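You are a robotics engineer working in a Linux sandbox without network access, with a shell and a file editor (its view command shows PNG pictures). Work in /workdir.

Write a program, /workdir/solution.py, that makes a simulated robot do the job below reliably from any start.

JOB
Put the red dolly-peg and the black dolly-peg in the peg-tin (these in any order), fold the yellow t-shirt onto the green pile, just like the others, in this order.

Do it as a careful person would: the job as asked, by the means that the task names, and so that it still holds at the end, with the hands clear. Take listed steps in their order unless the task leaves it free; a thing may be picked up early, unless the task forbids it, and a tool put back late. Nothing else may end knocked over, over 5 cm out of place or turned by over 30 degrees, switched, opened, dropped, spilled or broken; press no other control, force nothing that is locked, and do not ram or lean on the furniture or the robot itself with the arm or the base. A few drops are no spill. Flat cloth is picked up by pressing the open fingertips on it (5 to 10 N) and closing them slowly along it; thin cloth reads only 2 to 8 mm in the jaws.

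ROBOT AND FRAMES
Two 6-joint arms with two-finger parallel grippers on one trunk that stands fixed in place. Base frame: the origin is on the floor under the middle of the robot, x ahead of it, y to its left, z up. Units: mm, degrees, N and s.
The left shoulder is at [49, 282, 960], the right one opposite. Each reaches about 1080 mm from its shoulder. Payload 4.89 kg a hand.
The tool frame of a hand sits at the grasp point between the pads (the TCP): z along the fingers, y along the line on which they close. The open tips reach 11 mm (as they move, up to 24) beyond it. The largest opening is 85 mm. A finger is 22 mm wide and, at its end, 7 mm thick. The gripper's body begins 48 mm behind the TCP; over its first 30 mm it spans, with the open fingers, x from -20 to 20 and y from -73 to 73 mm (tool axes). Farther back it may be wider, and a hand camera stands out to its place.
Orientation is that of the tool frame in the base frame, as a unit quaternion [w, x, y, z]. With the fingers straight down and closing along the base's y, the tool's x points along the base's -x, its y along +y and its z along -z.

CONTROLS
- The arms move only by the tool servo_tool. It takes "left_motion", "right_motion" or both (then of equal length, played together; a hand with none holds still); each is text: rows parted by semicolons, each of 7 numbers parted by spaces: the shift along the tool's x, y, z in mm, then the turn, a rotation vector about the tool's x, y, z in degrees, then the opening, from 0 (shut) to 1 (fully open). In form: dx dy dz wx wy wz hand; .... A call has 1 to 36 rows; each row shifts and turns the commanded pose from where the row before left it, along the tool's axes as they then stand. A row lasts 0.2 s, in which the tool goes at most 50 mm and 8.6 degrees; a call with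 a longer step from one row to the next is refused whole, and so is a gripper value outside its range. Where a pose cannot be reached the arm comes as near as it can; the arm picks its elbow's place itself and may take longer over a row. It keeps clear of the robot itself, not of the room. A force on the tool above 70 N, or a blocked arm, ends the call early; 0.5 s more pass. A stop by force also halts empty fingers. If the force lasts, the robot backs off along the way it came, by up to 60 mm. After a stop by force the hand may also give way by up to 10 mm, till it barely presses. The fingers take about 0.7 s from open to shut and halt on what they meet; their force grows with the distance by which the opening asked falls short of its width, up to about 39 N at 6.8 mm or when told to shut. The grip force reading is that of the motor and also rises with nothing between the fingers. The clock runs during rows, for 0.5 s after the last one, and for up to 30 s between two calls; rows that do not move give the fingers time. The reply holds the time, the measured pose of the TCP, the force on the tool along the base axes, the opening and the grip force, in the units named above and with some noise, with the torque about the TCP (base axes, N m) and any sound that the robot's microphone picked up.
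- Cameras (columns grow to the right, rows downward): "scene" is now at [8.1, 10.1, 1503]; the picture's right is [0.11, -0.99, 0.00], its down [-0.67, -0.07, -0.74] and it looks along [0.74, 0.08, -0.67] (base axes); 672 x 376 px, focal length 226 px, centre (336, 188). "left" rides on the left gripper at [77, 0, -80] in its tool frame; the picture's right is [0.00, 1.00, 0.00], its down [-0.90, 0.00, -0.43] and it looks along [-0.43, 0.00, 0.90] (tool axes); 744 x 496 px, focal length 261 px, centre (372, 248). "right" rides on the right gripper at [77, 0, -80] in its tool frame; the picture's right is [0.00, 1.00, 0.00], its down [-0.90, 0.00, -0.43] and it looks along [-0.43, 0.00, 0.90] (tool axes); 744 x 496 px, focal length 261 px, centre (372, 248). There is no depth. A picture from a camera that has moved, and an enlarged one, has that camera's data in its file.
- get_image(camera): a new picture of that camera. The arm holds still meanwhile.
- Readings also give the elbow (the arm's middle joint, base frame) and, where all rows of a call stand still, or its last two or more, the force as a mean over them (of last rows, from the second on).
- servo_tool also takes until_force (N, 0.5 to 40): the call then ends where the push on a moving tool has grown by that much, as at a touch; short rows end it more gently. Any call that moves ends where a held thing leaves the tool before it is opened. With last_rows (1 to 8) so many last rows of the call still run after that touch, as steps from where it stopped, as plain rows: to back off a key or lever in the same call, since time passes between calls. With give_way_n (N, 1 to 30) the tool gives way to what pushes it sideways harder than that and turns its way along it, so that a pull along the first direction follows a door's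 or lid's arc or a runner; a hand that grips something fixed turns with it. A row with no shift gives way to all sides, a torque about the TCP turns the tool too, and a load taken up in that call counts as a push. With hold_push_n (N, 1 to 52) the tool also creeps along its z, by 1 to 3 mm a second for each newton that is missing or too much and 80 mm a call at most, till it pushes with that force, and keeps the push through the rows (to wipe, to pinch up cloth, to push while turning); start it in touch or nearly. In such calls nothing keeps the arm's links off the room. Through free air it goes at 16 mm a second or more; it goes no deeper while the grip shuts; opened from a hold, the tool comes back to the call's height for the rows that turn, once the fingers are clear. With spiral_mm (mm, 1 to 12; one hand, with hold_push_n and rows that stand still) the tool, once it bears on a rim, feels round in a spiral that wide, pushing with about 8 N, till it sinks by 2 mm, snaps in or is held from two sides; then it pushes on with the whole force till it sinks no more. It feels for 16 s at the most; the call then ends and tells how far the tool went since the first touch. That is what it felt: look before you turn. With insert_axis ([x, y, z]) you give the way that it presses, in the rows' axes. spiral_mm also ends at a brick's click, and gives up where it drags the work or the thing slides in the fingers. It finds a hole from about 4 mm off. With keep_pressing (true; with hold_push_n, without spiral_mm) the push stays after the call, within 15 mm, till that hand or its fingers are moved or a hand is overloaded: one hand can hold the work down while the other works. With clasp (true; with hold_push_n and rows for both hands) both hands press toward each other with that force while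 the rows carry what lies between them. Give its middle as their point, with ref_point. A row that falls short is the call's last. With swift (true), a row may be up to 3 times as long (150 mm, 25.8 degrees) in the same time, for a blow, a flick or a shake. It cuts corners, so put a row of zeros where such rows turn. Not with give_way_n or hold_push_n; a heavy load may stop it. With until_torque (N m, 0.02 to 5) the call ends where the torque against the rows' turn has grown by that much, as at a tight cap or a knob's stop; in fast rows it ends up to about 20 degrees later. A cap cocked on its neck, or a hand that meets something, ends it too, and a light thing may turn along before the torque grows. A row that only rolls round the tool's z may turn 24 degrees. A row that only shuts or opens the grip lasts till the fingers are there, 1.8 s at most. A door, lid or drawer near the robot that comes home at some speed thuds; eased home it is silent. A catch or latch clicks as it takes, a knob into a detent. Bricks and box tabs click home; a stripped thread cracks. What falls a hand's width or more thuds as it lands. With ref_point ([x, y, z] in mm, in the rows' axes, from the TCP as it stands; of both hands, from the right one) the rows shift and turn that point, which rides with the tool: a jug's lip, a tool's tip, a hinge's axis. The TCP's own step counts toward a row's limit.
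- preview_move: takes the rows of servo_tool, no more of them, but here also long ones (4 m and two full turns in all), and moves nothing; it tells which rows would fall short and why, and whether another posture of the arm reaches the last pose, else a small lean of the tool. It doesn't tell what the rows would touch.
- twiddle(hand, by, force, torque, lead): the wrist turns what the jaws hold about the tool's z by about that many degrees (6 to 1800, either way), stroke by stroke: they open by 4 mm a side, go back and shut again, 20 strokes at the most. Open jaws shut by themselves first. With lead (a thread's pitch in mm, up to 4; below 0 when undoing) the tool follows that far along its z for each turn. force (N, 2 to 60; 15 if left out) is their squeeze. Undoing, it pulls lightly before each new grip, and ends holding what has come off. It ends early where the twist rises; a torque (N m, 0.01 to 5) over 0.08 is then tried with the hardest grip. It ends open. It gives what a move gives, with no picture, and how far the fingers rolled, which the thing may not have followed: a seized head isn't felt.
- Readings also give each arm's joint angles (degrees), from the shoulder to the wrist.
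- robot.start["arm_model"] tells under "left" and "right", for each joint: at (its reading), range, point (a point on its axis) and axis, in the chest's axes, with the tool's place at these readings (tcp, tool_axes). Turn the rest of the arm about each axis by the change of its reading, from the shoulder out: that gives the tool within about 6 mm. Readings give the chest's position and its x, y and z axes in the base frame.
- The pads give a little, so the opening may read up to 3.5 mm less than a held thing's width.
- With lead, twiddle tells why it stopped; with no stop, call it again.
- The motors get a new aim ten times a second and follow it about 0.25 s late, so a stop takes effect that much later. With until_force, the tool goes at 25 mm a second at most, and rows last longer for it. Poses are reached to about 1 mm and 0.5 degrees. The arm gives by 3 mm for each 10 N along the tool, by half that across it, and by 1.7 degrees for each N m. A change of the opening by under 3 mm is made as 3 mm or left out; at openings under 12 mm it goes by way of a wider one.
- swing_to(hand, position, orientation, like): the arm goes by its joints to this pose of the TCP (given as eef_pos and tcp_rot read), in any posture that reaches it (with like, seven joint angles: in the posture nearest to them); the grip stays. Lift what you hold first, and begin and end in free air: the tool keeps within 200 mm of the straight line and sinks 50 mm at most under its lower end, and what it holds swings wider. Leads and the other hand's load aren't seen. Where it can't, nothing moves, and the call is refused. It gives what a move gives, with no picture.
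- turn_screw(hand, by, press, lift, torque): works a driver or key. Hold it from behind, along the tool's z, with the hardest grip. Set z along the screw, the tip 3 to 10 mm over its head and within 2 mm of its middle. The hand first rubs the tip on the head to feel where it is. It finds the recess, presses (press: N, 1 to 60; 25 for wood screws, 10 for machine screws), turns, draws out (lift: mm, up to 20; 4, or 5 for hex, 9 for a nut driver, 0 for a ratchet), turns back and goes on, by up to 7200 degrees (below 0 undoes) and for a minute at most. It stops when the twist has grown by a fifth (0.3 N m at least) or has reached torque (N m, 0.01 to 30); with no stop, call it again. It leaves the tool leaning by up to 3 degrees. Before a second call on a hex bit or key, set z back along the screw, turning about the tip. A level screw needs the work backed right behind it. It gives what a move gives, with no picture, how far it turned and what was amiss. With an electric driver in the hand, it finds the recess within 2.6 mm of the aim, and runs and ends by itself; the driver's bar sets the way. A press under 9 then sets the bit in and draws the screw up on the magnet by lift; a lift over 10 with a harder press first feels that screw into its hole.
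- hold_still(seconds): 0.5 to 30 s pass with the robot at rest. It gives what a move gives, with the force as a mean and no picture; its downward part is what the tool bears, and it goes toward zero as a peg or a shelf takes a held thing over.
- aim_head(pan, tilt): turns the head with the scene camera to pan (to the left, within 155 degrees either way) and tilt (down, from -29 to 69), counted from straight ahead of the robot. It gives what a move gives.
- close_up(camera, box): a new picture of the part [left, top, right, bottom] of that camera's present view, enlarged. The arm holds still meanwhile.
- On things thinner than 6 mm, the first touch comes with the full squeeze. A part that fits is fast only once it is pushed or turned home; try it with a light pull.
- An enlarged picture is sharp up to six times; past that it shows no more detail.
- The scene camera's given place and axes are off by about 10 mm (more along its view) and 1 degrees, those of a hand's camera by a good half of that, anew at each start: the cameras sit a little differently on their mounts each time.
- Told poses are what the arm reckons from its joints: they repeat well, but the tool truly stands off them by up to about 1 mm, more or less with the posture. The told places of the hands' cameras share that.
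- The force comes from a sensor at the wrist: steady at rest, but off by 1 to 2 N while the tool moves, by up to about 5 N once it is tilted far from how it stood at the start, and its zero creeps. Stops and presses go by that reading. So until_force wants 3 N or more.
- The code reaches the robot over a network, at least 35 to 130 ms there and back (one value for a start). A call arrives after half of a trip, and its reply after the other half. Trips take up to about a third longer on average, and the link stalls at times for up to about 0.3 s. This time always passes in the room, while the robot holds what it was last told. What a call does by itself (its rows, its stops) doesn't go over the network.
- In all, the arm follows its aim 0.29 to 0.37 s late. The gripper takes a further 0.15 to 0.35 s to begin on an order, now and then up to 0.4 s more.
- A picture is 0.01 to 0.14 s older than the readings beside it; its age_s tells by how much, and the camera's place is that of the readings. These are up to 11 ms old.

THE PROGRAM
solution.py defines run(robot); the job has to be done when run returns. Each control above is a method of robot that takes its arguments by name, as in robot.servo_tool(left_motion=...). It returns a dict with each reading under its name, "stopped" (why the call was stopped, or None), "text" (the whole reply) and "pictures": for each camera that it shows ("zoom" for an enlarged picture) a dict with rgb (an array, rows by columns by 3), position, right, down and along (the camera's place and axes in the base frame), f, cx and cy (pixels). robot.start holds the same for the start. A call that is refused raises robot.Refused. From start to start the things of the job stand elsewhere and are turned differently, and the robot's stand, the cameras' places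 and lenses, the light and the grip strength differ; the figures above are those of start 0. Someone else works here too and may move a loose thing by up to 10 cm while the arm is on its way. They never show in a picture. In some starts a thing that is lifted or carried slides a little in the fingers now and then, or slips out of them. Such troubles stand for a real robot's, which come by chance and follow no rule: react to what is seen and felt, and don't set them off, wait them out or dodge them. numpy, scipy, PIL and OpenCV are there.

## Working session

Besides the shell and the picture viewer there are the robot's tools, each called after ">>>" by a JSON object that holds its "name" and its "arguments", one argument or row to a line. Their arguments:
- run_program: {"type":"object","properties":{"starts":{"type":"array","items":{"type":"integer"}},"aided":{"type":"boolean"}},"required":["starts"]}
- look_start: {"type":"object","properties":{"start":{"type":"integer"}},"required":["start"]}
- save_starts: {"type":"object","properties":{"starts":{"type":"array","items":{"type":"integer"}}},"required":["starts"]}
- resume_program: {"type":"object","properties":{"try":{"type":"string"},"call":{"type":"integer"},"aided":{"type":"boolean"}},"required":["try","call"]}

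Start 0 reads:
clock: 0.0
left_eef_pos: [500.9, 251.3, 1065.2]
left_tcp_rot: [0.0, 0.001, 1.0, 0.0]
left_force: [0.0, 0.0, 0.0]
left_torque: [0.0, 0.0, 0.0]
left_grip_width: 85.1
left_finger_force: 0.1
left_joint angles: [4.4, -4.3, 0.0, 105.6, 101.3, 90.0, 4.4]
left_elbow: [28.1, 415.1, 1384.0]
right_eef_pos: [541.4, -146.0, 1005.9]
right_tcp_rot: [0.0, 0.001, 1.0, 0.0]
right_force: [0.0, 0.0, 0.0]
right_torque: [0.0, 0.0, 0.0]
right_grip_width: 85.1
right_finger_force: 0.0
right_joint angles: [15.7, 9.2, 0.0, 100.4, 109.6, 90.0, 15.7]
right_elbow: [123.7, -395.1, 1379.9]
chest position: [0.1, 0.1, 960.1]
chest axes: [[1.0, -0.0004, 0.0], [0.0004, 1.0, 0.0], [0.0, 0.0, 1.0]]
head pan, tilt: [6.1, 42.2]
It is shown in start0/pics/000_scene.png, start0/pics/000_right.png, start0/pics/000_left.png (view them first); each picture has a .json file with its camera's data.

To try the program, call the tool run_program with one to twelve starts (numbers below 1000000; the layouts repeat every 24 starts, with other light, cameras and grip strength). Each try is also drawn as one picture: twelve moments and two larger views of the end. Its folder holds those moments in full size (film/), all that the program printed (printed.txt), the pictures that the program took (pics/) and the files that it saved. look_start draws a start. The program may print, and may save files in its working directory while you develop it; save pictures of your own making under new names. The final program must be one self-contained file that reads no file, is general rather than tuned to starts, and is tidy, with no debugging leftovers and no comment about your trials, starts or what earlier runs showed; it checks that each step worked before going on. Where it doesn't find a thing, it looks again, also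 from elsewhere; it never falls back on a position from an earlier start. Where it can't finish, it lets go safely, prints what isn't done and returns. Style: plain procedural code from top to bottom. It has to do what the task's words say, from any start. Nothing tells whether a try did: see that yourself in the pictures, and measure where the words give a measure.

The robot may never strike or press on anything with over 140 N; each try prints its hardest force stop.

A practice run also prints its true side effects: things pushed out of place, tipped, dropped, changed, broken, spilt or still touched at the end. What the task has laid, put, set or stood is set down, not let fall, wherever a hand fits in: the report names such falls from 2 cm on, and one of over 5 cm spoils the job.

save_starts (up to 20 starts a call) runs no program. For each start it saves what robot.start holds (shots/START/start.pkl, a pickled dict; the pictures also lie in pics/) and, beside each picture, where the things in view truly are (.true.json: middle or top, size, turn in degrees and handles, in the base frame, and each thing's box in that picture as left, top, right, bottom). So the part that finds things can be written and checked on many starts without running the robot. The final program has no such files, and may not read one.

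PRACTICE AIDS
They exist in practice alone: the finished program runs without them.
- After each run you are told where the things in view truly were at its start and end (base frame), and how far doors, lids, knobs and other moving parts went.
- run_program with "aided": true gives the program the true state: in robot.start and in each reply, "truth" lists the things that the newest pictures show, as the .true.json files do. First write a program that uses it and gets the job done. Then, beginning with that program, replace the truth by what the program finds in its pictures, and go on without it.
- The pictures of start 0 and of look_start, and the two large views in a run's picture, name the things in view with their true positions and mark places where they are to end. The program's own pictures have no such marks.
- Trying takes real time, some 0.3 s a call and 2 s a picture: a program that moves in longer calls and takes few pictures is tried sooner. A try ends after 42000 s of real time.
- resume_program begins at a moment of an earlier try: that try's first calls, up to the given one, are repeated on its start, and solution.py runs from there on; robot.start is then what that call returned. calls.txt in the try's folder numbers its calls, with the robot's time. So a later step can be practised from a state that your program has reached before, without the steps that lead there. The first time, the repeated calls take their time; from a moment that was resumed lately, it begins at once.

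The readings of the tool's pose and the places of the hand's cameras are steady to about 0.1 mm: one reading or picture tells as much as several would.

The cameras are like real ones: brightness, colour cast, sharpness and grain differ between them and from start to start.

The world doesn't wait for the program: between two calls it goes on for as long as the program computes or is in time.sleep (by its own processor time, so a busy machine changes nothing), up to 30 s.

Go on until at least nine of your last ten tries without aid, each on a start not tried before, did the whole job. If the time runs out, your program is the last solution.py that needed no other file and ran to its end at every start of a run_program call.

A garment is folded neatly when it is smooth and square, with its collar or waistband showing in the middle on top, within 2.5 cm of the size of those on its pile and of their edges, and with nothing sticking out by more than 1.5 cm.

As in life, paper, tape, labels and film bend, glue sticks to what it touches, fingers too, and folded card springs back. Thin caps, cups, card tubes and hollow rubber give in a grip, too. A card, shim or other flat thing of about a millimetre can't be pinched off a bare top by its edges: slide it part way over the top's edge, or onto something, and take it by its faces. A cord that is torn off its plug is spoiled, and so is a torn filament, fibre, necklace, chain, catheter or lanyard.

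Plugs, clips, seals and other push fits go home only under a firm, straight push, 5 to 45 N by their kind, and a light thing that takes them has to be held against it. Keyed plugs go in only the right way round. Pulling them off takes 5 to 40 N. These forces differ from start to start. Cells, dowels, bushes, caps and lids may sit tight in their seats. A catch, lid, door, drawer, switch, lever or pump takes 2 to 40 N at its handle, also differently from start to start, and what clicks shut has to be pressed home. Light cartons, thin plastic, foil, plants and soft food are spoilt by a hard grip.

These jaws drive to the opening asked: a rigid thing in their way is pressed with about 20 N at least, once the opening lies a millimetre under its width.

```bash
cd /workdir; ls -laR . | head -50; cat start0/pics/*.json; nproc; free -g; python3 -V; python3 -c "import cv2,scipy,numpy;print(cv2.__version__,scipy.__version__,numpy.__version__)"; pip list 2>/dev/null
```

```text
.:
total 16
drwxr-xr-x  4 agent agent 4096 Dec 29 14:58 .
drwxr-xr-x 22 root  root  4096 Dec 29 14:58 ..
drwxr-xr-x  2 agent agent 4096 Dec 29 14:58 pics
drwxr-xr-x  3 agent agent 4096 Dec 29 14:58 start0

./pics:
total 8
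drwxr-xr-x 2 agent agent 4096 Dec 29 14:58 .
drwxr-xr-x 4 agent agent 4096 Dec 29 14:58 ..

./start0:
total 12
drwxr-xr-x 3 agent agent 4096 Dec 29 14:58 .
drwxr-xr-x 4 agent agent 4096 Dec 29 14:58 ..
drwxr-xr-x 2 agent agent 4096 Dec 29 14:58 pics

./start0/pics:
total 1320
drwxr-xr-x 2 agent agent   4096 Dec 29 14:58 .
drwxr-xr-x 3 agent agent   4096 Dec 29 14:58 ..
-rw-r--r-- 1 agent agent    190 Jan  1  1970 000_left.json
-rw-r--r-- 1 agent agent 560274 Jan  1  1970 000_left.png
-rw-r--r-- 1 agent agent    191 Jan  1  1970 000_right.json
-rw-r--r-- 1 agent agent 434857 Jan  1  1970 000_right.png
-rw-r--r-- 1 agent agent    192 Jan  1  1970 000_scene.json
-rw-r--r-- 1 agent agent 329214 Jan  1  1970 000_scene.png
{"position": [423.6, 251.2, 1145.1], "right": [0.0, 1.0, 0.0008], "down": [0.9034, -0.0004, 0.4289], "along": [0.4289, 0.0007, -0.9034], "f": 260.6, "cx": 372.0, "cy": 248.0, "age_s": 0.069}{"position": [464.2, -145.7, 1086.1], "right": [-0.0002, 1.0, 0.0005], "down": [0.9034, 0.0, 0.4289], "along": [0.4289, 0.0005, -0.9034], "f": 260.6, "cx": 372.0, "cy": 248.0, "age_s": 0.085}{"position": [8.1, 10.1, 1503.0], "right": [0.1064, -0.9943, 0.0], "down": [-0.6675, -0.0714, -0.7412], "along": [0.737, 0.0789, -0.6713], "f": 226.2, "cx": 336.0, "cy": 188.0, "age_s": 0.071}2
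               total        used        free      shared  buff/cache   available
Mem:               3           0           3           0           0           3
Swap:              0           0           0
Python 3.13.15
4.12.0 1.16.1 2.3.5
```

View /workdir/start0/pics/000_scene.png

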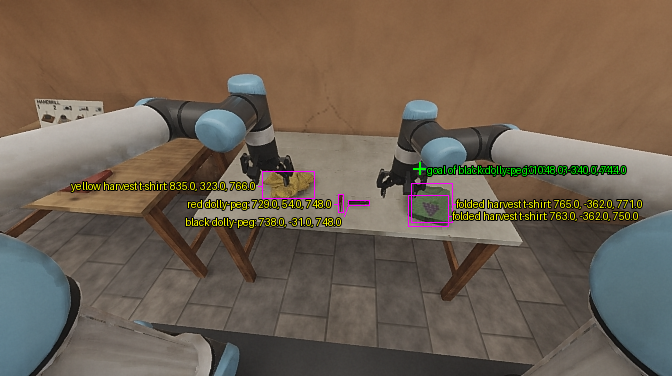

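View /workdir/start0/pics/000_right.png

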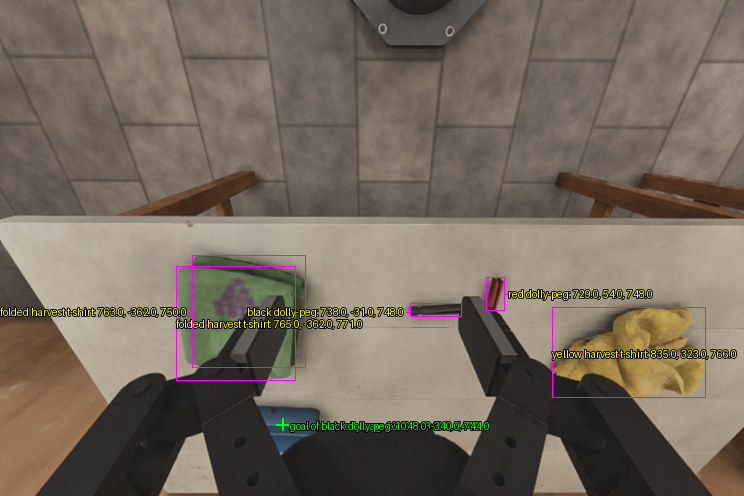

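View /workdir/start0/pics/000_left.png

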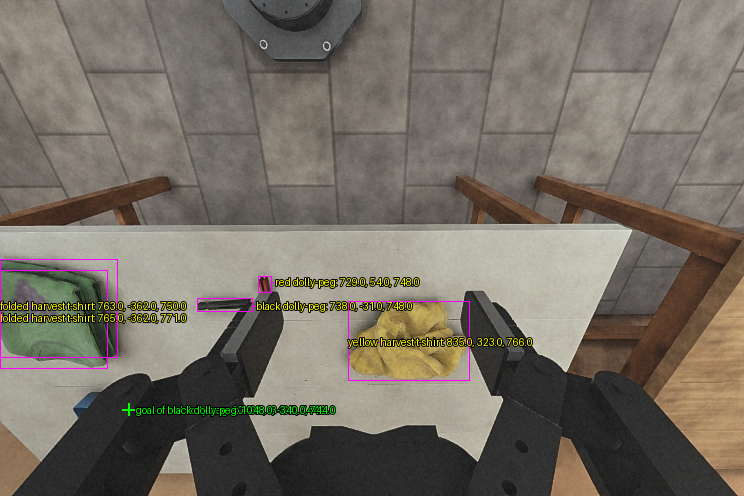

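>>> {"name": "save_starts", "arguments": {
  "starts": [0,1,2,3,4,5,6,7,8,9,10,11,12,13,14,15,16,17,18,19]
}}

```text
shots/0: start.pkl, pics/000_scene.true.json, pics/000_right.true.json, pics/000_left.true.json
shots/1: start.pkl, pics/000_scene.true.json, pics/000_right.true.json, pics/000_left.true.json
shots/2: start.pkl, pics/000_scene.true.json, pics/000_right.true.json, pics/000_left.true.json
shots/3: start.pkl, pics/000_scene.true.json, pics/000_right.true.json, pics/000_left.true.json
shots/4: start.pkl, pics/000_scene.true.json, pics/000_right.true.json, pics/000_left.true.json
shots/5: start.pkl, pics/000_scene.true.json, pics/000_right.true.json, pics/000_left.true.json
shots/6: start.pkl, pics/000_scene.true.json, pics/000_right.true.json, pics/000_left.true.json
shots/7: start.pkl, pics/000_scene.true.json, pics/000_right.true.json, pics/000_left.true.json
shots/8: start.pkl, pics/000_scene.true.json, pics/000_right.true.json, pics/000_left.true.json
shots/9: start.pkl, pics/000_scene.true.json, pics/000_right.true.json, pics/000_left.true.json
shots/10: start.pkl, pics/000_scene.true.json, pics/000_right.true.json, pics/000_left.true.json
shots/11: start.pkl, pics/000_scene.true.json, pics/000_right.true.json, pics/000_left.true.json
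shots/12: start.pkl, pics/000_scene.true.json, pics/000_right.true.json, pics/000_left.true.json
shots/13: start.pkl, pics/000_scene.true.json, pics/000_right.true.json, pics/000_left.true.json
shots/14: start.pkl, pics/000_scene.true.json, pics/000_right.true.json, pics/000_left.true.json
shots/15: start.pkl, pics/000_scene.true.json, pics/000_right.true.json, pics/000_left.true.json
shots/16: start.pkl, pics/000_scene.true.json, pics/000_right.true.json, pics/000_left.true.json
shots/17: start.pkl, pics/000_scene.true.json, pics/000_right.true.json, pics/000_left.true.json
shots/18: start.pkl, pics/000_scene.true.json, pics/000_right.true.json, pics/000_left.true.json
shots/19: start.pkl, pics/000_scene.true.json, pics/000_right.true.json, pics/000_left.true.json
```

>>> {"name": "save_starts", "arguments": {
  "starts": [20,21,22,23]
}}

```text
shots/20: start.pkl, pics/000_scene.true.json, pics/000_right.true.json, pics/000_left.true.json
shots/21: start.pkl, pics/000_scene.true.json, pics/000_right.true.json, pics/000_left.true.json
shots/22: start.pkl, pics/000_scene.true.json, pics/000_right.true.json, pics/000_left.true.json
shots/23: start.pkl, pics/000_scene.true.json, pics/000_right.true.json, pics/000_left.true.json
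```

```bash
cd /workdir; python3 -c "
import json,glob
for i in range(24):
    seen={}
    for c in ['scene','left','right']:
        d=json.load(open(f'shots/{i}/pics/000_{c}.true.json'))
        L=d if isinstance(d,list) else d.get('things',d)
        print(i,c,json.dumps(d)[:1500]) if i in (1,) else None
"
```

```text
1 scene {"time_s": 0.0, "things": [{"name": "red dolly-peg", "centre": [721.0, 0.0, 748.0], "size": [100.0, 16.0, 16.0], "yaw": 8.0, "tilt": 0, "foot_top_z": [740.0, 756.0], "box": [335, 206, 343, 232]}, {"name": "peg tin", "top": [1100.0, -369.0, 744.0], "size": [164.0, 94.0], "yaw": -96.0}, {"name": "black dolly-peg", "centre": [698.0, -199.0, 748.0], "size": [100.0, 16.0, 16.0], "yaw": -150.0, "tilt": 0, "foot_top_z": [740.0, 756.0], "box": [390, 214, 412, 238]}, {"name": "yellow harvest t-shirt", "centre": [828.0, 282.0, 766.0], "corners": [[792.0, 187.0, 771.0], [950.0, 225.0, 747.0], [827.0, 396.0, 748.0], [711.0, 281.0, 745.0]], "top_z": 813.0, "own_corners": [[847.0, 281.0, 741.0], [797.0, 325.0, 741.0], [765.0, 353.0, 745.0], [913.0, 232.0, 741.0]], "lies_open": 0.24, "neck": [792.0, 391.0, 741.0], "box": [221, 171, 289, 220]}, {"name": "folded harvest t-shirt", "centre": [785.0, -456.0, 771.0], "size": [189.0, 229.0, 21.0], "yaw": -75.0, "tilt": 0, "foot_top_z": [761.0, 782.0], "box": [438, 181, 515, 231]}, {"name": "folded harvest t-shirt", "centre": [784.0, -447.0, 750.0], "size": [189.0, 229.0, 21.0], "yaw": -77.0, "tilt": 0, "foot_top_z": [738.0, 762.0], "box": [437, 193, 512, 236]}]}
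1 left {"time_s": 0.0, "things": [{"name": "red dolly-peg", "centre": [721.0, 0.0, 748.0], "size": [100.0, 16.0, 16.0], "yaw": 8.0, "tilt": 0, "foot_top_z": [740.0, 756.0], "box": [257, 238, 282, 290]}, {"name": "peg tin", "top": [1100.0, -369.0, 744.0], "size": [164.0, 94.0], "yaw": -96.0}, {"name": "black dolly-peg", "centre": [698.0, -199.0, 748.0], "size": [100.0, 16.0, 16.0], "yaw": -150.0, "tilt": 0, "foot_top_z": [740.0, 756.0], "box": [125, 227, 180, 276]}, {"name": "yellow harvest t-shirt", "centre": [828.0, 282.0, 766.0], "corners": [[792.0, 187.0, 771.0], [950.0, 225.0, 747.0], [827.0, 396.0, 748.0], [711.0, 281.0, 745.0]], "top_z": 813.0, "own_corners": [[847.0, 281.0, 741.0], [797.0, 325.0, 741.0], [765.0, 353.0, 745.0], [913.0, 232.0, 741.0]], "lies_open": 0.24, "neck": [792.0, 391.0, 741.0], "box": [372, 258, 487, 361]}, {"name": "folded harvest t-shirt", "centre": [785.0, -456.0, 771.0], "size": [189.0, 229.0, 21.0], "yaw": -75.0, "tilt": 0, "foot_top_z": [761.0, 782.0], "box": [0, 239, 98, 348]}, {"name": "folded harvest t-shirt", "centre": [784.0, -447.0, 750.0], "size": [189.0, 229.0, 21.0], "yaw": -77.0, "tilt": 0, "foot_top_z": [738.0, 762.0], "box": [0, 231, 108, 329]}]}
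1 right {"time_s": 0.0, "things": [{"name": "red dolly-peg", "centre": [721.0, 0.0, 748.0], "size": [100.0, 16.0, 16.0], "yaw": 8.0, "tilt": 0, "foot_top_z": [740.0, 756.0], "box": [530, 219, 548, 272]}, {"name": "peg tin", "top": [1100.0, -369.0, 744.0], "size": [164.0, 94.0], "yaw": -96.0}, {"name": "black dolly-peg", "centre": [698.0, -199.0, 748.0], "size": [100.0, 16.0, 16.0], "yaw": -150.0, "tilt": 0, "foot_top_z": [740.0, 756.0], "box": [416, 209, 446, 258]}, {"name": "yellow harvest t-shirt", "centre": [828.0, 282.0, 766.0], "corners": [[792.0, 187.0, 771.0], [950.0, 225.0, 747.0], [827.0, 396.0, 748.0], [711.0, 281.0, 745.0]], "top_z": 813.0, "own_corners": [[847.0, 281.0, 741.0], [797.0, 325.0, 741.0], [765.0, 353.0, 745.0], [913.0, 232.0, 741.0]], "lies_open": 0.24, "neck": [792.0, 391.0, 741.0], "box": [607, 239, 744, 344]}, {"name": "folded harvest t-shirt", "centre": [785.0, -456.0, 771.0], "size": [189.0, 229.0, 21.0], "yaw": -75.0, "tilt": 0, "foot_top_z": [761.0, 782.0], "box": [223, 221, 351, 331]}, {"name": "folded harvest t-shirt", "centre": [784.0, -447.0, 750.0], "size": [189.0, 229.0, 21.0], "yaw": -77.0, "tilt": 0, "foot_top_z": [738.0, 762.0], "box": [232, 214, 353, 304]}]}
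```

```bash
cd /workdir; python3 -c "
import json,glob,pickle
for i in range(24):
    seen=[]
    s=pickle.load(open(f'shots/{i}/start.pkl','rb'))
    print('==',i,s['left_eef_pos'],s['right_eef_pos'],s['chest position'],s['head pan, tilt'],s['pictures']['scene']['position'],s['pictures']['scene']['f'],s['pictures']['left']['f'])
    for c in ['scene','left','right']:
        d=json.load(open(f'shots/{i}/pics/000_{c}.true.json'))
        for t in d['things']:
            t.pop('box',None)
            if t not in seen: seen.append(t)
    for t in seen:
        print('   ',t['name'],[int(v) for v in t.get('centre',t.get('top'))],t.get('size'),t.get('yaw'),t.get('lies_open',''),t.get('top_z',''),t.get('neck',''))
"
cat > mont.py <<'E'
import sys,cv2,numpy as np
def mont(files,out,cols,scale=1.0,labels=True):
    ims=[cv2.imread(f) if isinstance(f,str) else f for f in files]
    ims=[cv2.resize(i,None,fx=scale,fy=scale,interpolation=cv2.INTER_AREA if scale<1 else cv2.INTER_CUBIC) for i in ims]
    h=max(i.shape[0] for i in ims);w=max(i.shape[1] for i in ims)
    rows=(len(ims)+cols-1)//cols
    M=np.zeros((rows*h,cols*w,3),np.uint8)
    for k,i in enumerate(ims):
        r,c=divmod(k,cols);M[r*h:r*h+i.shape[0],c*w:c*w+i.shape[1]]=i
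        if labels and isinstance(files[k],str): cv2.putText(M,files[k][-34:],(c*w+3,r*h+12),0,0.4,(255,255,255),1)
    cv2.imwrite(out,M)
if __name__=='__main__':
    mont(sys.argv[4:],sys.argv[1],int(sys.argv[2]),float(sys.argv[3]))
E
mkdir -p v; python3 mont.py v/a.png 3 1 $(for i in $(seq 0 11); do echo shots/$i/pics/000_scene.png; done); python3 mont.py v/b.png 3 1 $(for i in $(seq 12 23); do echo shots/$i/pics/000_scene.png; done)
```

```text
== 0 [500.9, 251.3, 1065.2] [541.4, -146.0, 1005.9] [0.1, 0.1, 960.1] [6.1, 42.2] [   8.1   10.1 1503. ] 226.2 260.6
    red dolly-peg [729, 54, 748] [100.0, 16.0, 16.0] 180.0   
    peg tin [1048, -340, 744] [164.0, 94.0] -94.0   
    black dolly-peg [738, -31, 748] [100.0, 16.0, 16.0] 94.0   
    yellow harvest t-shirt [835, 323, 766] None None 0.24 813.0 [869.0, 433.0, 741.0]
    folded harvest t-shirt [765, -362, 771] [189.0, 229.0, 21.0] -101.0   
    folded harvest t-shirt [763, -362, 750] [189.0, 229.0, 21.0] -104.0   
== 1 [572.3, 184.2, 1081.5] [596.4, -309.9, 1097.1] [-0.1, -0.1, 959.9] [1.6, 41.3] [   9.5    2.7 1504.4] 310.9 260.6
    red dolly-peg [721, 0, 748] [100.0, 16.0, 16.0] 8.0   
    peg tin [1100, -369, 744] [164.0, 94.0] -96.0   
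    black dolly-peg [698, -199, 748] [100.0, 16.0, 16.0] -150.0   
    yellow harvest t-shirt [828, 282, 766] None None 0.24 813.0 [792.0, 391.0, 741.0]
    folded harvest t-shirt [785, -456, 771] [189.0, 229.0, 21.0] -75.0   
    folded harvest t-shirt [784, -447, 750] [189.0, 229.0, 21.0] -77.0   
== 2 [563.0, 344.9, 1027.9] [605.1, -184.3, 1035.7] [-0.1, 0.1, 960.1] [8.2, 42.3] [  10.1   13.8 1500.4] 276.2 260.6
    red dolly-peg [721, 109, 748] [100.0, 16.0, 16.0] -95.0   
    peg tin [1078, -333, 744] [164.0, 94.0] -104.0   
    black dolly-peg [657, -40, 748] [100.0, 16.0, 16.0] 104.0   
    yellow harvest t-shirt [783, 381, 766] None None 0.24 813.0 [808.0, 493.0, 741.0]
    folded harvest t-shirt [800, -304, 771] [189.0, 229.0, 21.0] -87.0   
    folded harvest t-shirt [800, -299, 750] [189.0, 229.0, 21.0] -89.0   
== 3 [616.4, 476.9, 1101.0] [548.5, -115.5, 1032.1] [-0.0, -0.1, 960.2] [12.1, 42.7] [   6.1   19.8 1502.1] 271.1 260.6
    red dolly-peg [721, 126, 748] [100.0, 16.0, 16.0] -114.0   
    peg tin [1072, -287, 744] [164.0, 94.0] -92.0   
    black dolly-peg [830, 236, 748] [100.0, 16.0, 16.0] 10.0   
    yellow harvest t-shirt [795, 479, 766] None None 0.24 813.0 [793.0, 594.0, 741.0]
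    folded harvest t-shirt [778, -295, 771] [189.0, 229.0, 21.0] -95.0   
    folded harvest t-shirt [776, -296, 750] [189.0, 229.0, 21.0] -98.0   
== 4 [642.1, 328.0, 1090.8] [548.9, -113.5, 1044.2] [-0.0, 0.1, 959.9] [6.9, 40.6] [  12.8   11.8 1502.5] 238.2 260.6
    red dolly-peg [839, 117, 748] [100.0, 16.0, 16.0] 92.0   
    peg tin [1008, -269, 744] [164.0, 94.0] -89.0   
    black dolly-peg [794, -55, 748] [100.0, 16.0, 16.0] -159.0   
    yellow harvest t-shirt [794, 374, 766] None None 0.24 813.0 [802.0, 489.0, 741.0]
    folded harvest t-shirt [795, -330, 771] [189.0, 229.0, 21.0] -91.0   
    folded harvest t-shirt [793, -329, 750] [189.0, 229.0, 21.0] -94.0   
== 5 [533.2, 172.9, 1010.5] [565.5, -264.4, 1013.9] [0.0, -0.1, 960.1] [4.0, 38.9] [  11.3    6.8 1508.5] 310.8 260.6
    red dolly-peg [873, -181, 748] [100.0, 16.0, 16.0] 52.0   
    peg tin [1092, -479, 744] [164.0, 94.0] -109.0   
    black dolly-peg [689, 97, 748] [100.0, 16.0, 16.0] 12.0   
    yellow harvest t-shirt [763, 218, 766] None None 0.24 813.0 [807.0, 324.0, 741.0]
    folded harvest t-shirt [849, -488, 771] [189.0, 229.0, 21.0] -71.0   
    folded harvest t-shirt [847, -482, 750] [189.0, 229.0, 21.0] -74.0   
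== 6 [500.0, 252.7, 1097.8] [613.3, -322.1, 1051.0] [0.1, -0.0, 960.0] [4.2, 41.7] [   8.9    7.  1503.7] 287.2 260.6
    red dolly-peg [767, 31, 748] [100.0, 16.0, 16.0] -103.0   
    peg tin [1082, -405, 744] [164.0, 94.0] -57.0   
    black dolly-peg [764, -114, 748] [100.0, 16.0, 16.0] 95.0   
    yellow harvest t-shirt [833, 268, 766] None None 0.23 813.0 [858.0, 381.0, 741.0]
    folded harvest t-shirt [799, -431, 771] [189.0, 229.0, 21.0] -114.0   
    folded harvest t-shirt [797, -422, 750] [189.0, 229.0, 21.0] -117.0   
== 7 [588.9, 334.5, 1046.3] [660.5, -235.4, 1078.5] [-0.1, -0.0, 960.0] [6.5, 42.9] [   7.3   10.6 1501.7] 267.8 260.6
    red dolly-peg [670, -2, 748] [100.0, 16.0, 16.0] 93.0   
    peg tin [1079, -347, 744] [164.0, 94.0] -82.0   
    black dolly-peg [789, 127, 748] [100.0, 16.0, 16.0] -64.0   
    yellow harvest t-shirt [862, 300, 766] None None 0.24 813.0 [858.0, 415.0, 741.0]
    folded harvest t-shirt [846, -330, 771] [189.0, 229.0, 21.0] -102.0   
    folded harvest t-shirt [844, -329, 750] [189.0, 229.0, 21.0] -105.0   
== 8 [603.0, 254.1, 1075.8] [525.1, -196.6, 1104.4] [-0.1, -0.0, 960.1] [1.0, 41.5] [   9.2    1.7 1504.1] 246.2 260.6
    red dolly-peg [761, 11, 748] [100.0, 16.0, 16.0] -7.0   
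    peg tin [1021, -360, 744] [164.0, 94.0] -118.0   
    black dolly-peg [756, -79, 748] [100.0, 16.0, 16.0] -66.0   
    yellow harvest t-shirt [780, 279, 766] None None 0.24 813.0 [766.0, 393.0, 741.0]
== 9 [679.6, 156.7, 1001.8] [561.2, -362.4, 1049.6] [-0.0, -0.1, 960.0] [-10.7, 41.7] [   7.5  -17.7 1503.8] 229.0 260.6
    red dolly-peg [680, -178, 748] [100.0, 16.0, 16.0] 165.0   
    peg tin [1058, -562, 744] [164.0, 94.0] -74.0   
    black dolly-peg [800, -306, 748] [100.0, 16.0, 16.0] 20.0   
    yellow harvest t-shirt [769, 73, 766] None None 0.24 813.0 [803.0, 182.0, 741.0]
== 10 [500.6, 252.2, 1075.3] [582.9, -243.4, 996.4] [-0.1, -0.1, 960.0] [3.8, 42.9] [   7.9    6.2 1501.9] 232.8 260.6
    red dolly-peg [708, 195, 748] [100.0, 16.0, 16.0] 50.0   
    peg tin [1075, -369, 744] [164.0, 94.0] -120.0   
    black dolly-peg [697, -20, 748] [100.0, 16.0, 16.0] 132.0   
    yellow harvest t-shirt [888, 307, 766] None None 0.24 813.0 [892.0, 422.0, 741.0]
    folded harvest t-shirt [784, -365, 771] [189.0, 229.0, 21.0] -120.0   
    folded harvest t-shirt [782, -357, 750] [189.0, 229.0, 21.0] -122.0   
== 11 [584.4, 194.0, 1091.3] [507.8, -235.6, 1079.1] [-0.1, -0.0, 960.0] [-0.5, 41.6] [ 9.2000e+00 -8.0000e-01  1.5039e+03] 264.6 260.6
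    red dolly-peg [716, 57, 748] [100.0, 16.0, 16.0] 123.0   
    peg tin [1030, -445, 744] [164.0, 94.0] -123.0   
    black dolly-peg [650, -22, 748] [100.0, 16.0, 16.0] 82.0   
    yellow harvest t-shirt [851, 279, 766] None None 0.24 813.0 [882.0, 390.0, 741.0]
    folded harvest t-shirt [761, -395, 771] [189.0, 229.0, 21.0] -88.0   
    folded harvest t-shirt [760, -391, 750] [189.0, 229.0, 21.0] -91.0   
== 12 [540.4, 342.3, 1047.7] [588.7, -198.5, 1088.0] [0.0, -0.0, 960.0] [3.9, 39.2] [  11.     6.7 1507.9] 259.5 260.6
    red dolly-peg [891, 74, 748] [100.0, 16.0, 16.0] -39.0   
    peg tin [1106, -352, 744] [164.0, 94.0] -68.0   
    black dolly-peg [784, 13, 748] [100.0, 16.0, 16.0] 32.0   
    yellow harvest t-shirt [869, 300, 766] None None 0.24 813.0 [878.0, 415.0, 741.0]
    folded harvest t-shirt [825, -400, 771] [189.0, 229.0, 21.0] -72.0   
== 13 [543.7, 134.9, 1088.1] [552.6, -379.2, 1036.4] [-0.1, 0.2, 960.0] [-4.9, 41.2] [   9.2   -8.2 1504.6] 264.0 260.6
    red dolly-peg [662, -170, 748] [100.0, 16.0, 16.0] -148.0   
    peg tin [1038, -514, 744] [164.0, 94.0] -127.0   
    black dolly-peg [728, -332, 748] [100.0, 16.0, 16.0] 177.0   
    yellow harvest t-shirt [834, 125, 766] None None 0.24 813.0 [880.0, 231.0, 741.0]
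    folded harvest t-shirt [785, -525, 771] [189.0, 229.0, 21.0] -67.0   
    folded harvest t-shirt [782, -523, 750] [189.0, 229.0, 21.0] -70.0   
== 14 [651.3, 406.7, 996.3] [600.5, -191.4, 1104.7] [-0.0, -0.0, 959.9] [8.2, 44.6] [   5.5   13.2 1499.1] 261.4 260.6
    red dolly-peg [680, -19, 748] [100.0, 16.0, 16.0] 44.0   
    peg tin [1071, -335, 744] [164.0, 94.0] -117.0   
    black dolly-peg [874, 99, 748] [100.0, 16.0, 16.0] 173.0   
    yellow harvest t-shirt [846, 325, 766] None None 0.24 813.0 [819.0, 436.0, 741.0]
    folded harvest t-shirt [810, -376, 771] [189.0, 229.0, 21.0] -81.0   
    folded harvest t-shirt [810, -367, 750] [189.0, 229.0, 21.0] -84.0   
== 15 [663.5, 417.5, 1035.9] [584.6, -123.0, 1081.7] [0.0, 0.0, 960.0] [4.8, 41.6] [   8.8    8.  1504. ] 281.3 260.6
    red dolly-peg [748, -10, 748] [100.0, 16.0, 16.0] 164.0   
    peg tin [1037, -271, 744] [164.0, 94.0] -92.0   
    black dolly-peg [759, 87, 748] [100.0, 16.0, 16.0] 16.0   
    yellow harvest t-shirt [759, 292, 766] None None 0.24 813.0 [779.0, 405.0, 741.0]
== 16 [561.3, 435.0, 1102.2] [674.2, -163.7, 1002.5] [0.0, -0.1, 960.0] [13.3, 42.5] [   5.8   21.7 1502.3] 243.7 260.6
    red dolly-peg [719, 212, 748] [100.0, 16.0, 16.0] -1.0   
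    peg tin [1043, -223, 744] [164.0, 94.0] -72.0   
    black dolly-peg [763, 84, 748] [100.0, 16.0, 16.0] -111.0   
    yellow harvest t-shirt [842, 359, 766] None None 0.24 813.0 [832.0, 474.0, 741.0]
    folded harvest t-shirt [793, -290, 771] [189.0, 229.0, 21.0] -69.0   
    folded harvest t-shirt [791, -286, 750] [189.0, 229.0, 21.0] -72.0   
== 17 [577.3, 224.5, 1075.4] [533.5, -172.1, 1048.9] [-0.0, -0.1, 960.1] [-4.4, 36.8] [  12.8   -7.5 1512. ] 280.4 260.6
    red dolly-peg [694, -8, 748] [100.0, 16.0, 16.0] -104.0   
    peg tin [1087, -439, 744] [164.0, 94.0] -123.0   
    black dolly-peg [815, -27, 748] [100.0, 16.0, 16.0] 138.0   
    yellow harvest t-shirt [846, 209, 766] None None 0.24 813.0 [862.0, 323.0, 741.0]
== 18 [606.9, 229.0, 1067.8] [667.9, -242.6, 1059.3] [-0.0, 0.1, 960.0] [6.5, 44.7] [   5.7   10.5 1498.8] 310.8 260.6
    red dolly-peg [755, -223, 748] [100.0, 16.0, 16.0] -153.0   
    peg tin [1066, -349, 744] [164.0, 94.0] -73.0   
    black dolly-peg [713, 108, 748] [100.0, 16.0, 16.0] -172.0   
    yellow harvest t-shirt [835, 294, 766] None None 0.24 813.0 [804.0, 405.0, 741.0]
    folded harvest t-shirt [760, -511, 771] [189.0, 229.0, 21.0] -88.0   
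    folded harvest t-shirt [759, -507, 750] [189.0, 229.0, 21.0] -91.0   
== 19 [549.6, 544.1, 1030.9] [558.1, -51.7, 1052.1] [-0.0, -0.0, 959.9] [11.9, 41.8] [   6.9   19.6 1503.6] 284.6 260.6
    red dolly-peg [722, 255, 748] [100.0, 16.0, 16.0] -25.0   
    peg tin [1030, -147, 744] [164.0, 94.0] -74.0   
    black dolly-peg [681, 389, 748] [100.0, 16.0, 16.0] 162.0   
    yellow harvest t-shirt [817, 544, 766] None None 0.24 813.0 [818.0, 659.0, 741.0]
    folded harvest t-shirt [761, -195, 771] [189.0, 229.0, 21.0] -82.0   
    folded harvest t-shirt [761, -187, 750] [189.0, 229.0, 21.0] -85.0   
== 20 [452.8, 402.6, 1104.0] [614.4, -128.9, 1029.9] [-0.2, -0.0, 959.8] [2.3, 37.4] [  25.5    4.6 1501.4] 304.0 260.6
    red dolly-peg [713, 171, 748] [100.0, 16.0, 16.0] 180.0   
    black dolly-peg [671, 297, 748] [100.0, 16.0, 16.0] 160.0   
    yellow harvest t-shirt [786, 458, 766] None None 0.24 813.0 [745.0, 566.0, 741.0]
    folded harvest t-shirt [846, -184, 771] [189.0, 229.0, 21.0] -106.0   
    folded harvest t-shirt [844, -181, 750] [189.0, 229.0, 21.0] -109.0   
== 21 [660.5, 432.5, 1077.4] [601.8, -200.8, 1047.1] [0.0, -0.1, 959.9] [7.7, 42.6] [   7.4   12.5 1502.3] 240.5 260.6
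    red dolly-peg [671, -21, 748] [100.0, 16.0, 16.0] 178.0   
    peg tin [1082, -327, 744] [164.0, 94.0] -115.0   
    black dolly-peg [741, 199, 748] [100.0, 16.0, 16.0] -155.0   
    yellow harvest t-shirt [817, 314, 766] None None 0.24 813.0 [817.0, 429.0, 741.0]
    folded harvest t-shirt [790, -252, 771] [189.0, 229.0, 21.0] -65.0   
    folded harvest t-shirt [786, -252, 750] [189.0, 229.0, 21.0] -68.0   
== 22 [589.6, 465.7, 1022.6] [551.7, -97.3, 1087.9] [0.0, -0.1, 960.1] [11.0, 41.1] [   7.8   18.3 1504.7] 274.9 260.6
    red dolly-peg [847, 186, 748] [100.0, 16.0, 16.0] 1.0   
    peg tin [1074, -191, 744] [164.0, 94.0] -95.0   
    black dolly-peg [707, 216, 748] [100.0, 16.0, 16.0] 19.0   
    yellow harvest t-shirt [848, 424, 766] None None 0.24 813.0 [867.0, 537.0, 741.0]
== 23 [525.7, 348.8, 1060.7] [544.4, -136.1, 1055.5] [0.1, 0.4, 960.1] [15.5, 42.9] [   4.6   25.1 1501.8] 240.6 260.6
    red dolly-peg [642, 248, 748] [100.0, 16.0, 16.0] 137.0   
    peg tin [1066, -192, 744] [164.0, 94.0] -56.0   
    black dolly-peg [741, 161, 748] [100.0, 16.0, 16.0] 50.0   
    yellow harvest t-shirt [817, 475, 766] None None 0.24 813.0 [790.0, 586.0, 741.0]
    folded harvest t-shirt [780, -223, 771] [189.0, 229.0, 21.0] -64.0   
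    folded harvest t-shirt [776, -223, 750] [189.0, 229.0, 21.0] -66.0   
```

View /workdir/v/a.png

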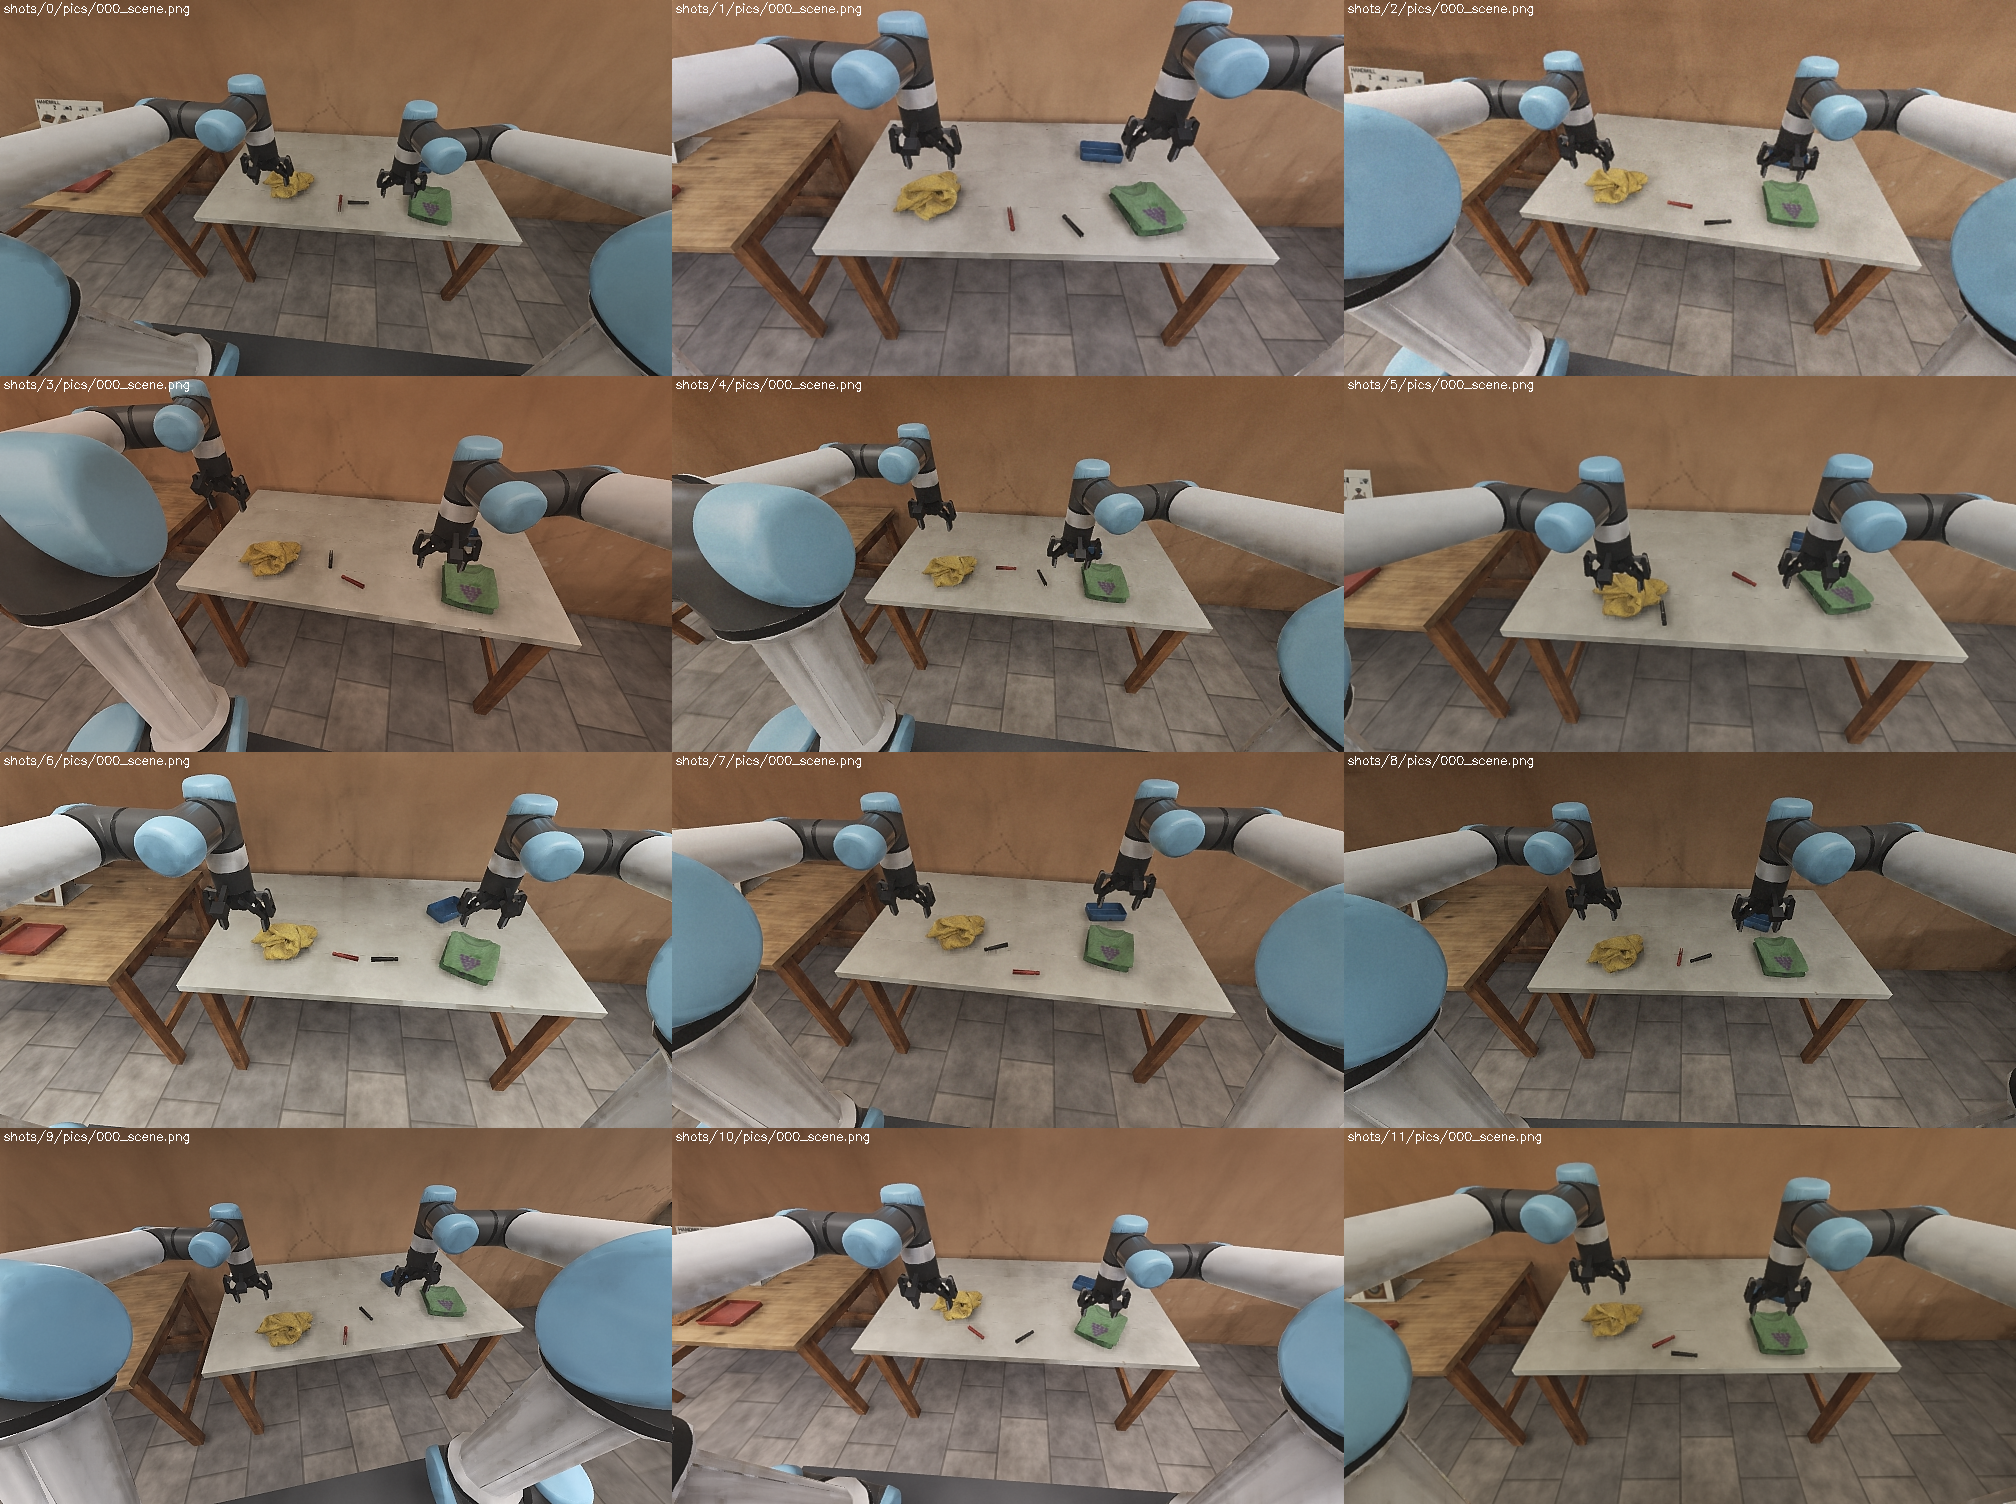

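```bash
cd /workdir; mkdir -p dev; cat > dev/lib0.py <<'E'
import time, json, pickle
import numpy as np, cv2
from scipy.spatial.transform import Rotation as Rot, Slerp

S = {}
def note(r):
    S['r'] = r
    return r
def pose(h):
    r = S['r']
    q = r[h + '_tcp_rot']
    return np.array(r[h + '_eef_pos'], float), Rot.from_quat([q[1], q[2], q[3], q[0]]).as_matrix()
def down(yaw=0.0, pitch=0.0, roll=0.0):
    """yaw about base z; pitch>0 leans the fingers forward (in yawed frame); roll>0 leans them to the left"""
    R0 = np.diag([-1.0, 1.0, -1.0])
    return Rot.from_euler('z', yaw, degrees=True).as_matrix() @ Rot.from_euler('x', roll, degrees=True).as_matrix() @ Rot.from_euler('y', -pitch, degrees=True).as_matrix() @ R0
def rows_of(p, R, path):
    out = []
    for q, Q, g in path:
        d = R.T @ (q - p); w = Rot.from_matrix(R.T @ Q).as_rotvec(degrees=True)
        out.append(' '.join('%.2f' % v for v in [*d, *w]) + ' %.3f' % g)
        p, R = q, Q
    return '; '.join(out)
def go(robot, step=45.0, turn=8.0, **kw):
    """left=[(p,R,g),...] waypoints"""
    way = {h: kw.pop(h) for h in ('left', 'right') if h in kw}
    way = {h: (w if isinstance(w, list) else [w]) for h, w in way.items()}
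    cur = {h: pose(h) + (S['g'][h],) for h in way}
    path = {h: [] for h in way}
    start = dict(cur)
    for k in range(len(next(iter(way.values())))):
        n = 1; tg = {}
        for h in way:
            w = way[h][k]; p, R, g = cur[h]
            q = p if w[0] is None else np.array(w[0], float); Q = R if w[1] is None else w[1]; G = g if w[2] is None else w[2]
            tg[h] = (q, Q, G)
            n = max(n, int(np.ceil(np.linalg.norm(q - p) / step)), int(np.ceil(np.degrees(Rot.from_matrix(R.T @ Q).magnitude()) / turn)))
        for h in way:
            p, R, g = cur[h]; q, Q, G = tg[h]; w = Rot.from_matrix(R.T @ Q).as_rotvec()
            for i in range(1, n + 1):
                path[h].append((p + (q - p) * i / n, R @ Rot.from_rotvec(w * i / n).as_matrix(), g + (G - g) * i / n))
            cur[h] = tg[h]
    N = len(next(iter(path.values())))
    for a in range(0, N, 36):
        args = {h + '_motion': rows_of(*pose(h), path[h][a:a + 36]) for h in way}
        t = time.time()
        r = note(robot.servo_tool(**args, **kw))
        for h in way: S['g'][h] = path[h][min(a + 36, N) - 1][2]
        print('t=%.1f real %.1f rows %d' % (r['clock'], time.time() - t, min(36, N - a)), *[(h, r[h + '_eef_pos'], np.round(path[h][min(a + 36, N) - 1][0], 1).tolist(), r[h + '_force'], r[h + '_grip_width']) for h in way], r['stopped'] or '')
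        if r['stopped']: break
    return r
def shot(robot, cam, box=None):
    r = robot.get_image(camera=cam) if box is None else robot.close_up(camera=cam, box=box)
    for t in r.get('truth', []) or []:
        if 'yellow' in t['name']: print('   TRUTH', t)
    return r['pictures']['zoom' if box is not None else cam]
def project(pic, P):
    d = np.asarray(P, float) - pic['position']
    z = d @ pic['along']
    return np.stack([pic['cx'] + pic['f'] * (d @ pic['right']) / z, pic['cy'] + pic['f'] * (d @ pic['down']) / z], -1)
def begin(robot):
    note(robot.start)
    S['g'] = {h: (1.0 if robot.start[h + '_grip_width'] > 80 else 0.0 if robot.start[h + '_grip_width'] < 20 else robot.start[h + '_grip_width'] / 85) for h in ('left', 'right')}
E
cat > dev/e1.py <<'E'
def run(robot):
    begin(robot)
    print(robot.start.get('truth'))
    r = go(robot, left=([650, 620, 1100], down(0, 0), 1), right=([650, -620, 1100], down(0, 0), 1))
    print(r['text']); print(r.keys(), r['pictures'].keys())
    t = time.time(); p = shot(robot, 'scene'); print('pic', time.time() - t)
    shot(robot, 'scene', [240, 120, 480, 255])
    shot(robot, 'scene', [390, 150, 502, 235])
    r = go(robot, left=([800, 323, 1000], down(0, -15), 1), right=([730, -362, 950], down(0, -15), 1))
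    shot(robot, 'left'); shot(robot, 'right')
    r = note(robot.hold_still(seconds=2)); print(r['text'])
    for P in ([1048, -340, 800], [1100, -369, 780], [1110, -560, 780], [1000, 0, 750], [1050, 0, 750], [1100, 0, 750], [1150, -400, 780]):
        for pit in (0, 20, 35):
            rr = robot.preview_move(right_motion=rows_of(*pose('right'), [(np.array(P, float), down(0, pit), 1)]))
            print(P, pit, rr['text'][:400])
    print(rr.keys())
E
cat dev/lib0.py dev/e1.py > solution.py
```

```text
(no output)
```

>>> {"name": "run_program", "arguments": {
  "starts": [0],
  "aided": true
}}

```text
start 0: the program ran to its end; ended at 9 s after 29 calls; force stops 0; side effects: none; picture: runs/003_start0/film.png
truly, at the start (base frame, mm): red dolly-peg middle [729.0, 54.0, 748.0], turned 180.0 degrees; peg tin top [1048.0, -340.0, 744.0], turned -94.0 degrees; black dolly-peg middle [738.0, -31.0, 748.0], turned 94.0 degrees; yellow harvest t-shirt middle [835.0, 323.0, 766.0], its own corners (two of the hem, then the upper outer ends) [[850.0, 312.0, 741.0], [835.0, 377.0, 741.0], [825.0, 418.0, 745.0], [876.0, 233.0, 741.0]], the middle of its top edge [869.0, 433.0, 741.0], 24% lying open; folded harvest t-shirt middle [765.0, -362.0, 771.0], turned -101.0 degrees; folded harvest t-shirt middle [763.0, -362.0, 750.0], turned -104.0 degrees
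truly, at the end (base frame, mm): red dolly-peg middle [729.0, 54.0, 748.0], turned 180.0 degrees; peg tin top [1048.0, -340.0, 744.0], turned -94.0 degrees; black dolly-peg middle [738.0, -31.0, 748.0], turned 94.0 degrees; yellow harvest t-shirt middle [835.0, 323.0, 766.0], its own corners (two of the hem, then the upper outer ends) [[850.0, 312.0, 741.0], [835.0, 377.0, 741.0], [825.0, 418.0, 745.0], [876.0, 233.0, 741.0]], the middle of its top edge [869.0, 433.0, 741.0], 24% lying open; folded harvest t-shirt middle [765.0, -362.0, 771.0], turned -101.0 degrees; folded harvest t-shirt middle [763.0, -362.0, 750.0], turned -104.0 degrees; peg-tin middle [1048.0, -340.0, 760.0], turned -94.0 degrees
at the shoulder); short by 97.0 mm and 7.0 degrees; no clear posture reaches the last pose from here)
[1110, -560, 780] 35 right hand would fall short: row 1 (row 1: joint 3 at its end (1 is at the shoulder); short by 20.0 mm and 2.0 degrees; no clear posture reaches the last pose from here)
[1000, 0, 750] 0 right hand would fall short: row 1 (row 1: joint 3 at its end (1 is at the shoulder); short by 162.0 mm and 4.0 degrees; no clear posture reaches the last pose from here)
[1000, 0, 750] 20 right hand would fall short: row 1 (row 1: joint 3 at its end (1 is at the shoulder); short by 55.0 mm and 3.0 degrees; no clear posture reaches the last pose from here)
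[1000, 0, 750] 35 every row is in reach
[1050, 0, 750] 0 right hand would fall short: row 1 (row 1: joint 3 at its end (1 is at the shoulder); short by 225.0 mm and 6.0 degrees; no clear posture reaches the last pose from here)
[1050, 0, 750] 20 right hand would fall short: row 1 (row 1: joint 3 at its end (1 is at the shoulder); short by 128.0 mm and 8.0 degrees; no clear posture reaches the last pose from here)
[1050, 0, 750] 35 right hand would fall short: row 1 (row 1: joint 3 at its end (1 is at the shoulder); short by 61.0 mm and 6.0 degrees; no clear posture reaches the last pose from here)
[1100, 0, 750] 0 right hand would fall short: row 1 (row 1: joint 3 at its end (1 is at the shoulder); short by 279.0 mm and 7.0 degrees; no clear posture reaches the last pose from here)
[1100, 0, 750] 20 right hand would fall short: row 1 (row 1: joint 3 at its end (1 is at the shoulder); short by 198.0 mm and 13.0 degrees; no clear posture reaches the last pose from here)
[1100, 0, 750] 35 right hand would fall short: row 1 (row 1: joint 3 at its end (1 is at the shoulder); short by 129.0 mm and 11.0 degrees; no clear posture reaches the last pose from here)
[1150, -400, 780] 0 right hand would fall short: row 1 (row 1: joint 3 at its end (1 is at the shoulder); short by 228.0 mm and 7.0 degrees; no clear posture reaches the last pose from here)
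[1150, -400, 780] 20 right hand would fall short: row 1 (row 1: joint 3 at its end (1 is at the shoulder); short by 142.0 mm and 10.0 degrees; no clear posture reaches the last pose from here)
[1150, -400, 780] 35 right hand would fall short: row 1 (row 1: joint 3 at its end (1 is at the shoulder); short by 67.0 mm and 7.0 degrees; no clear posture reaches the last pose from here)
dict_keys(['stopped', 'text', 'right hand would fall short', 'truth', 'pictures'])
```

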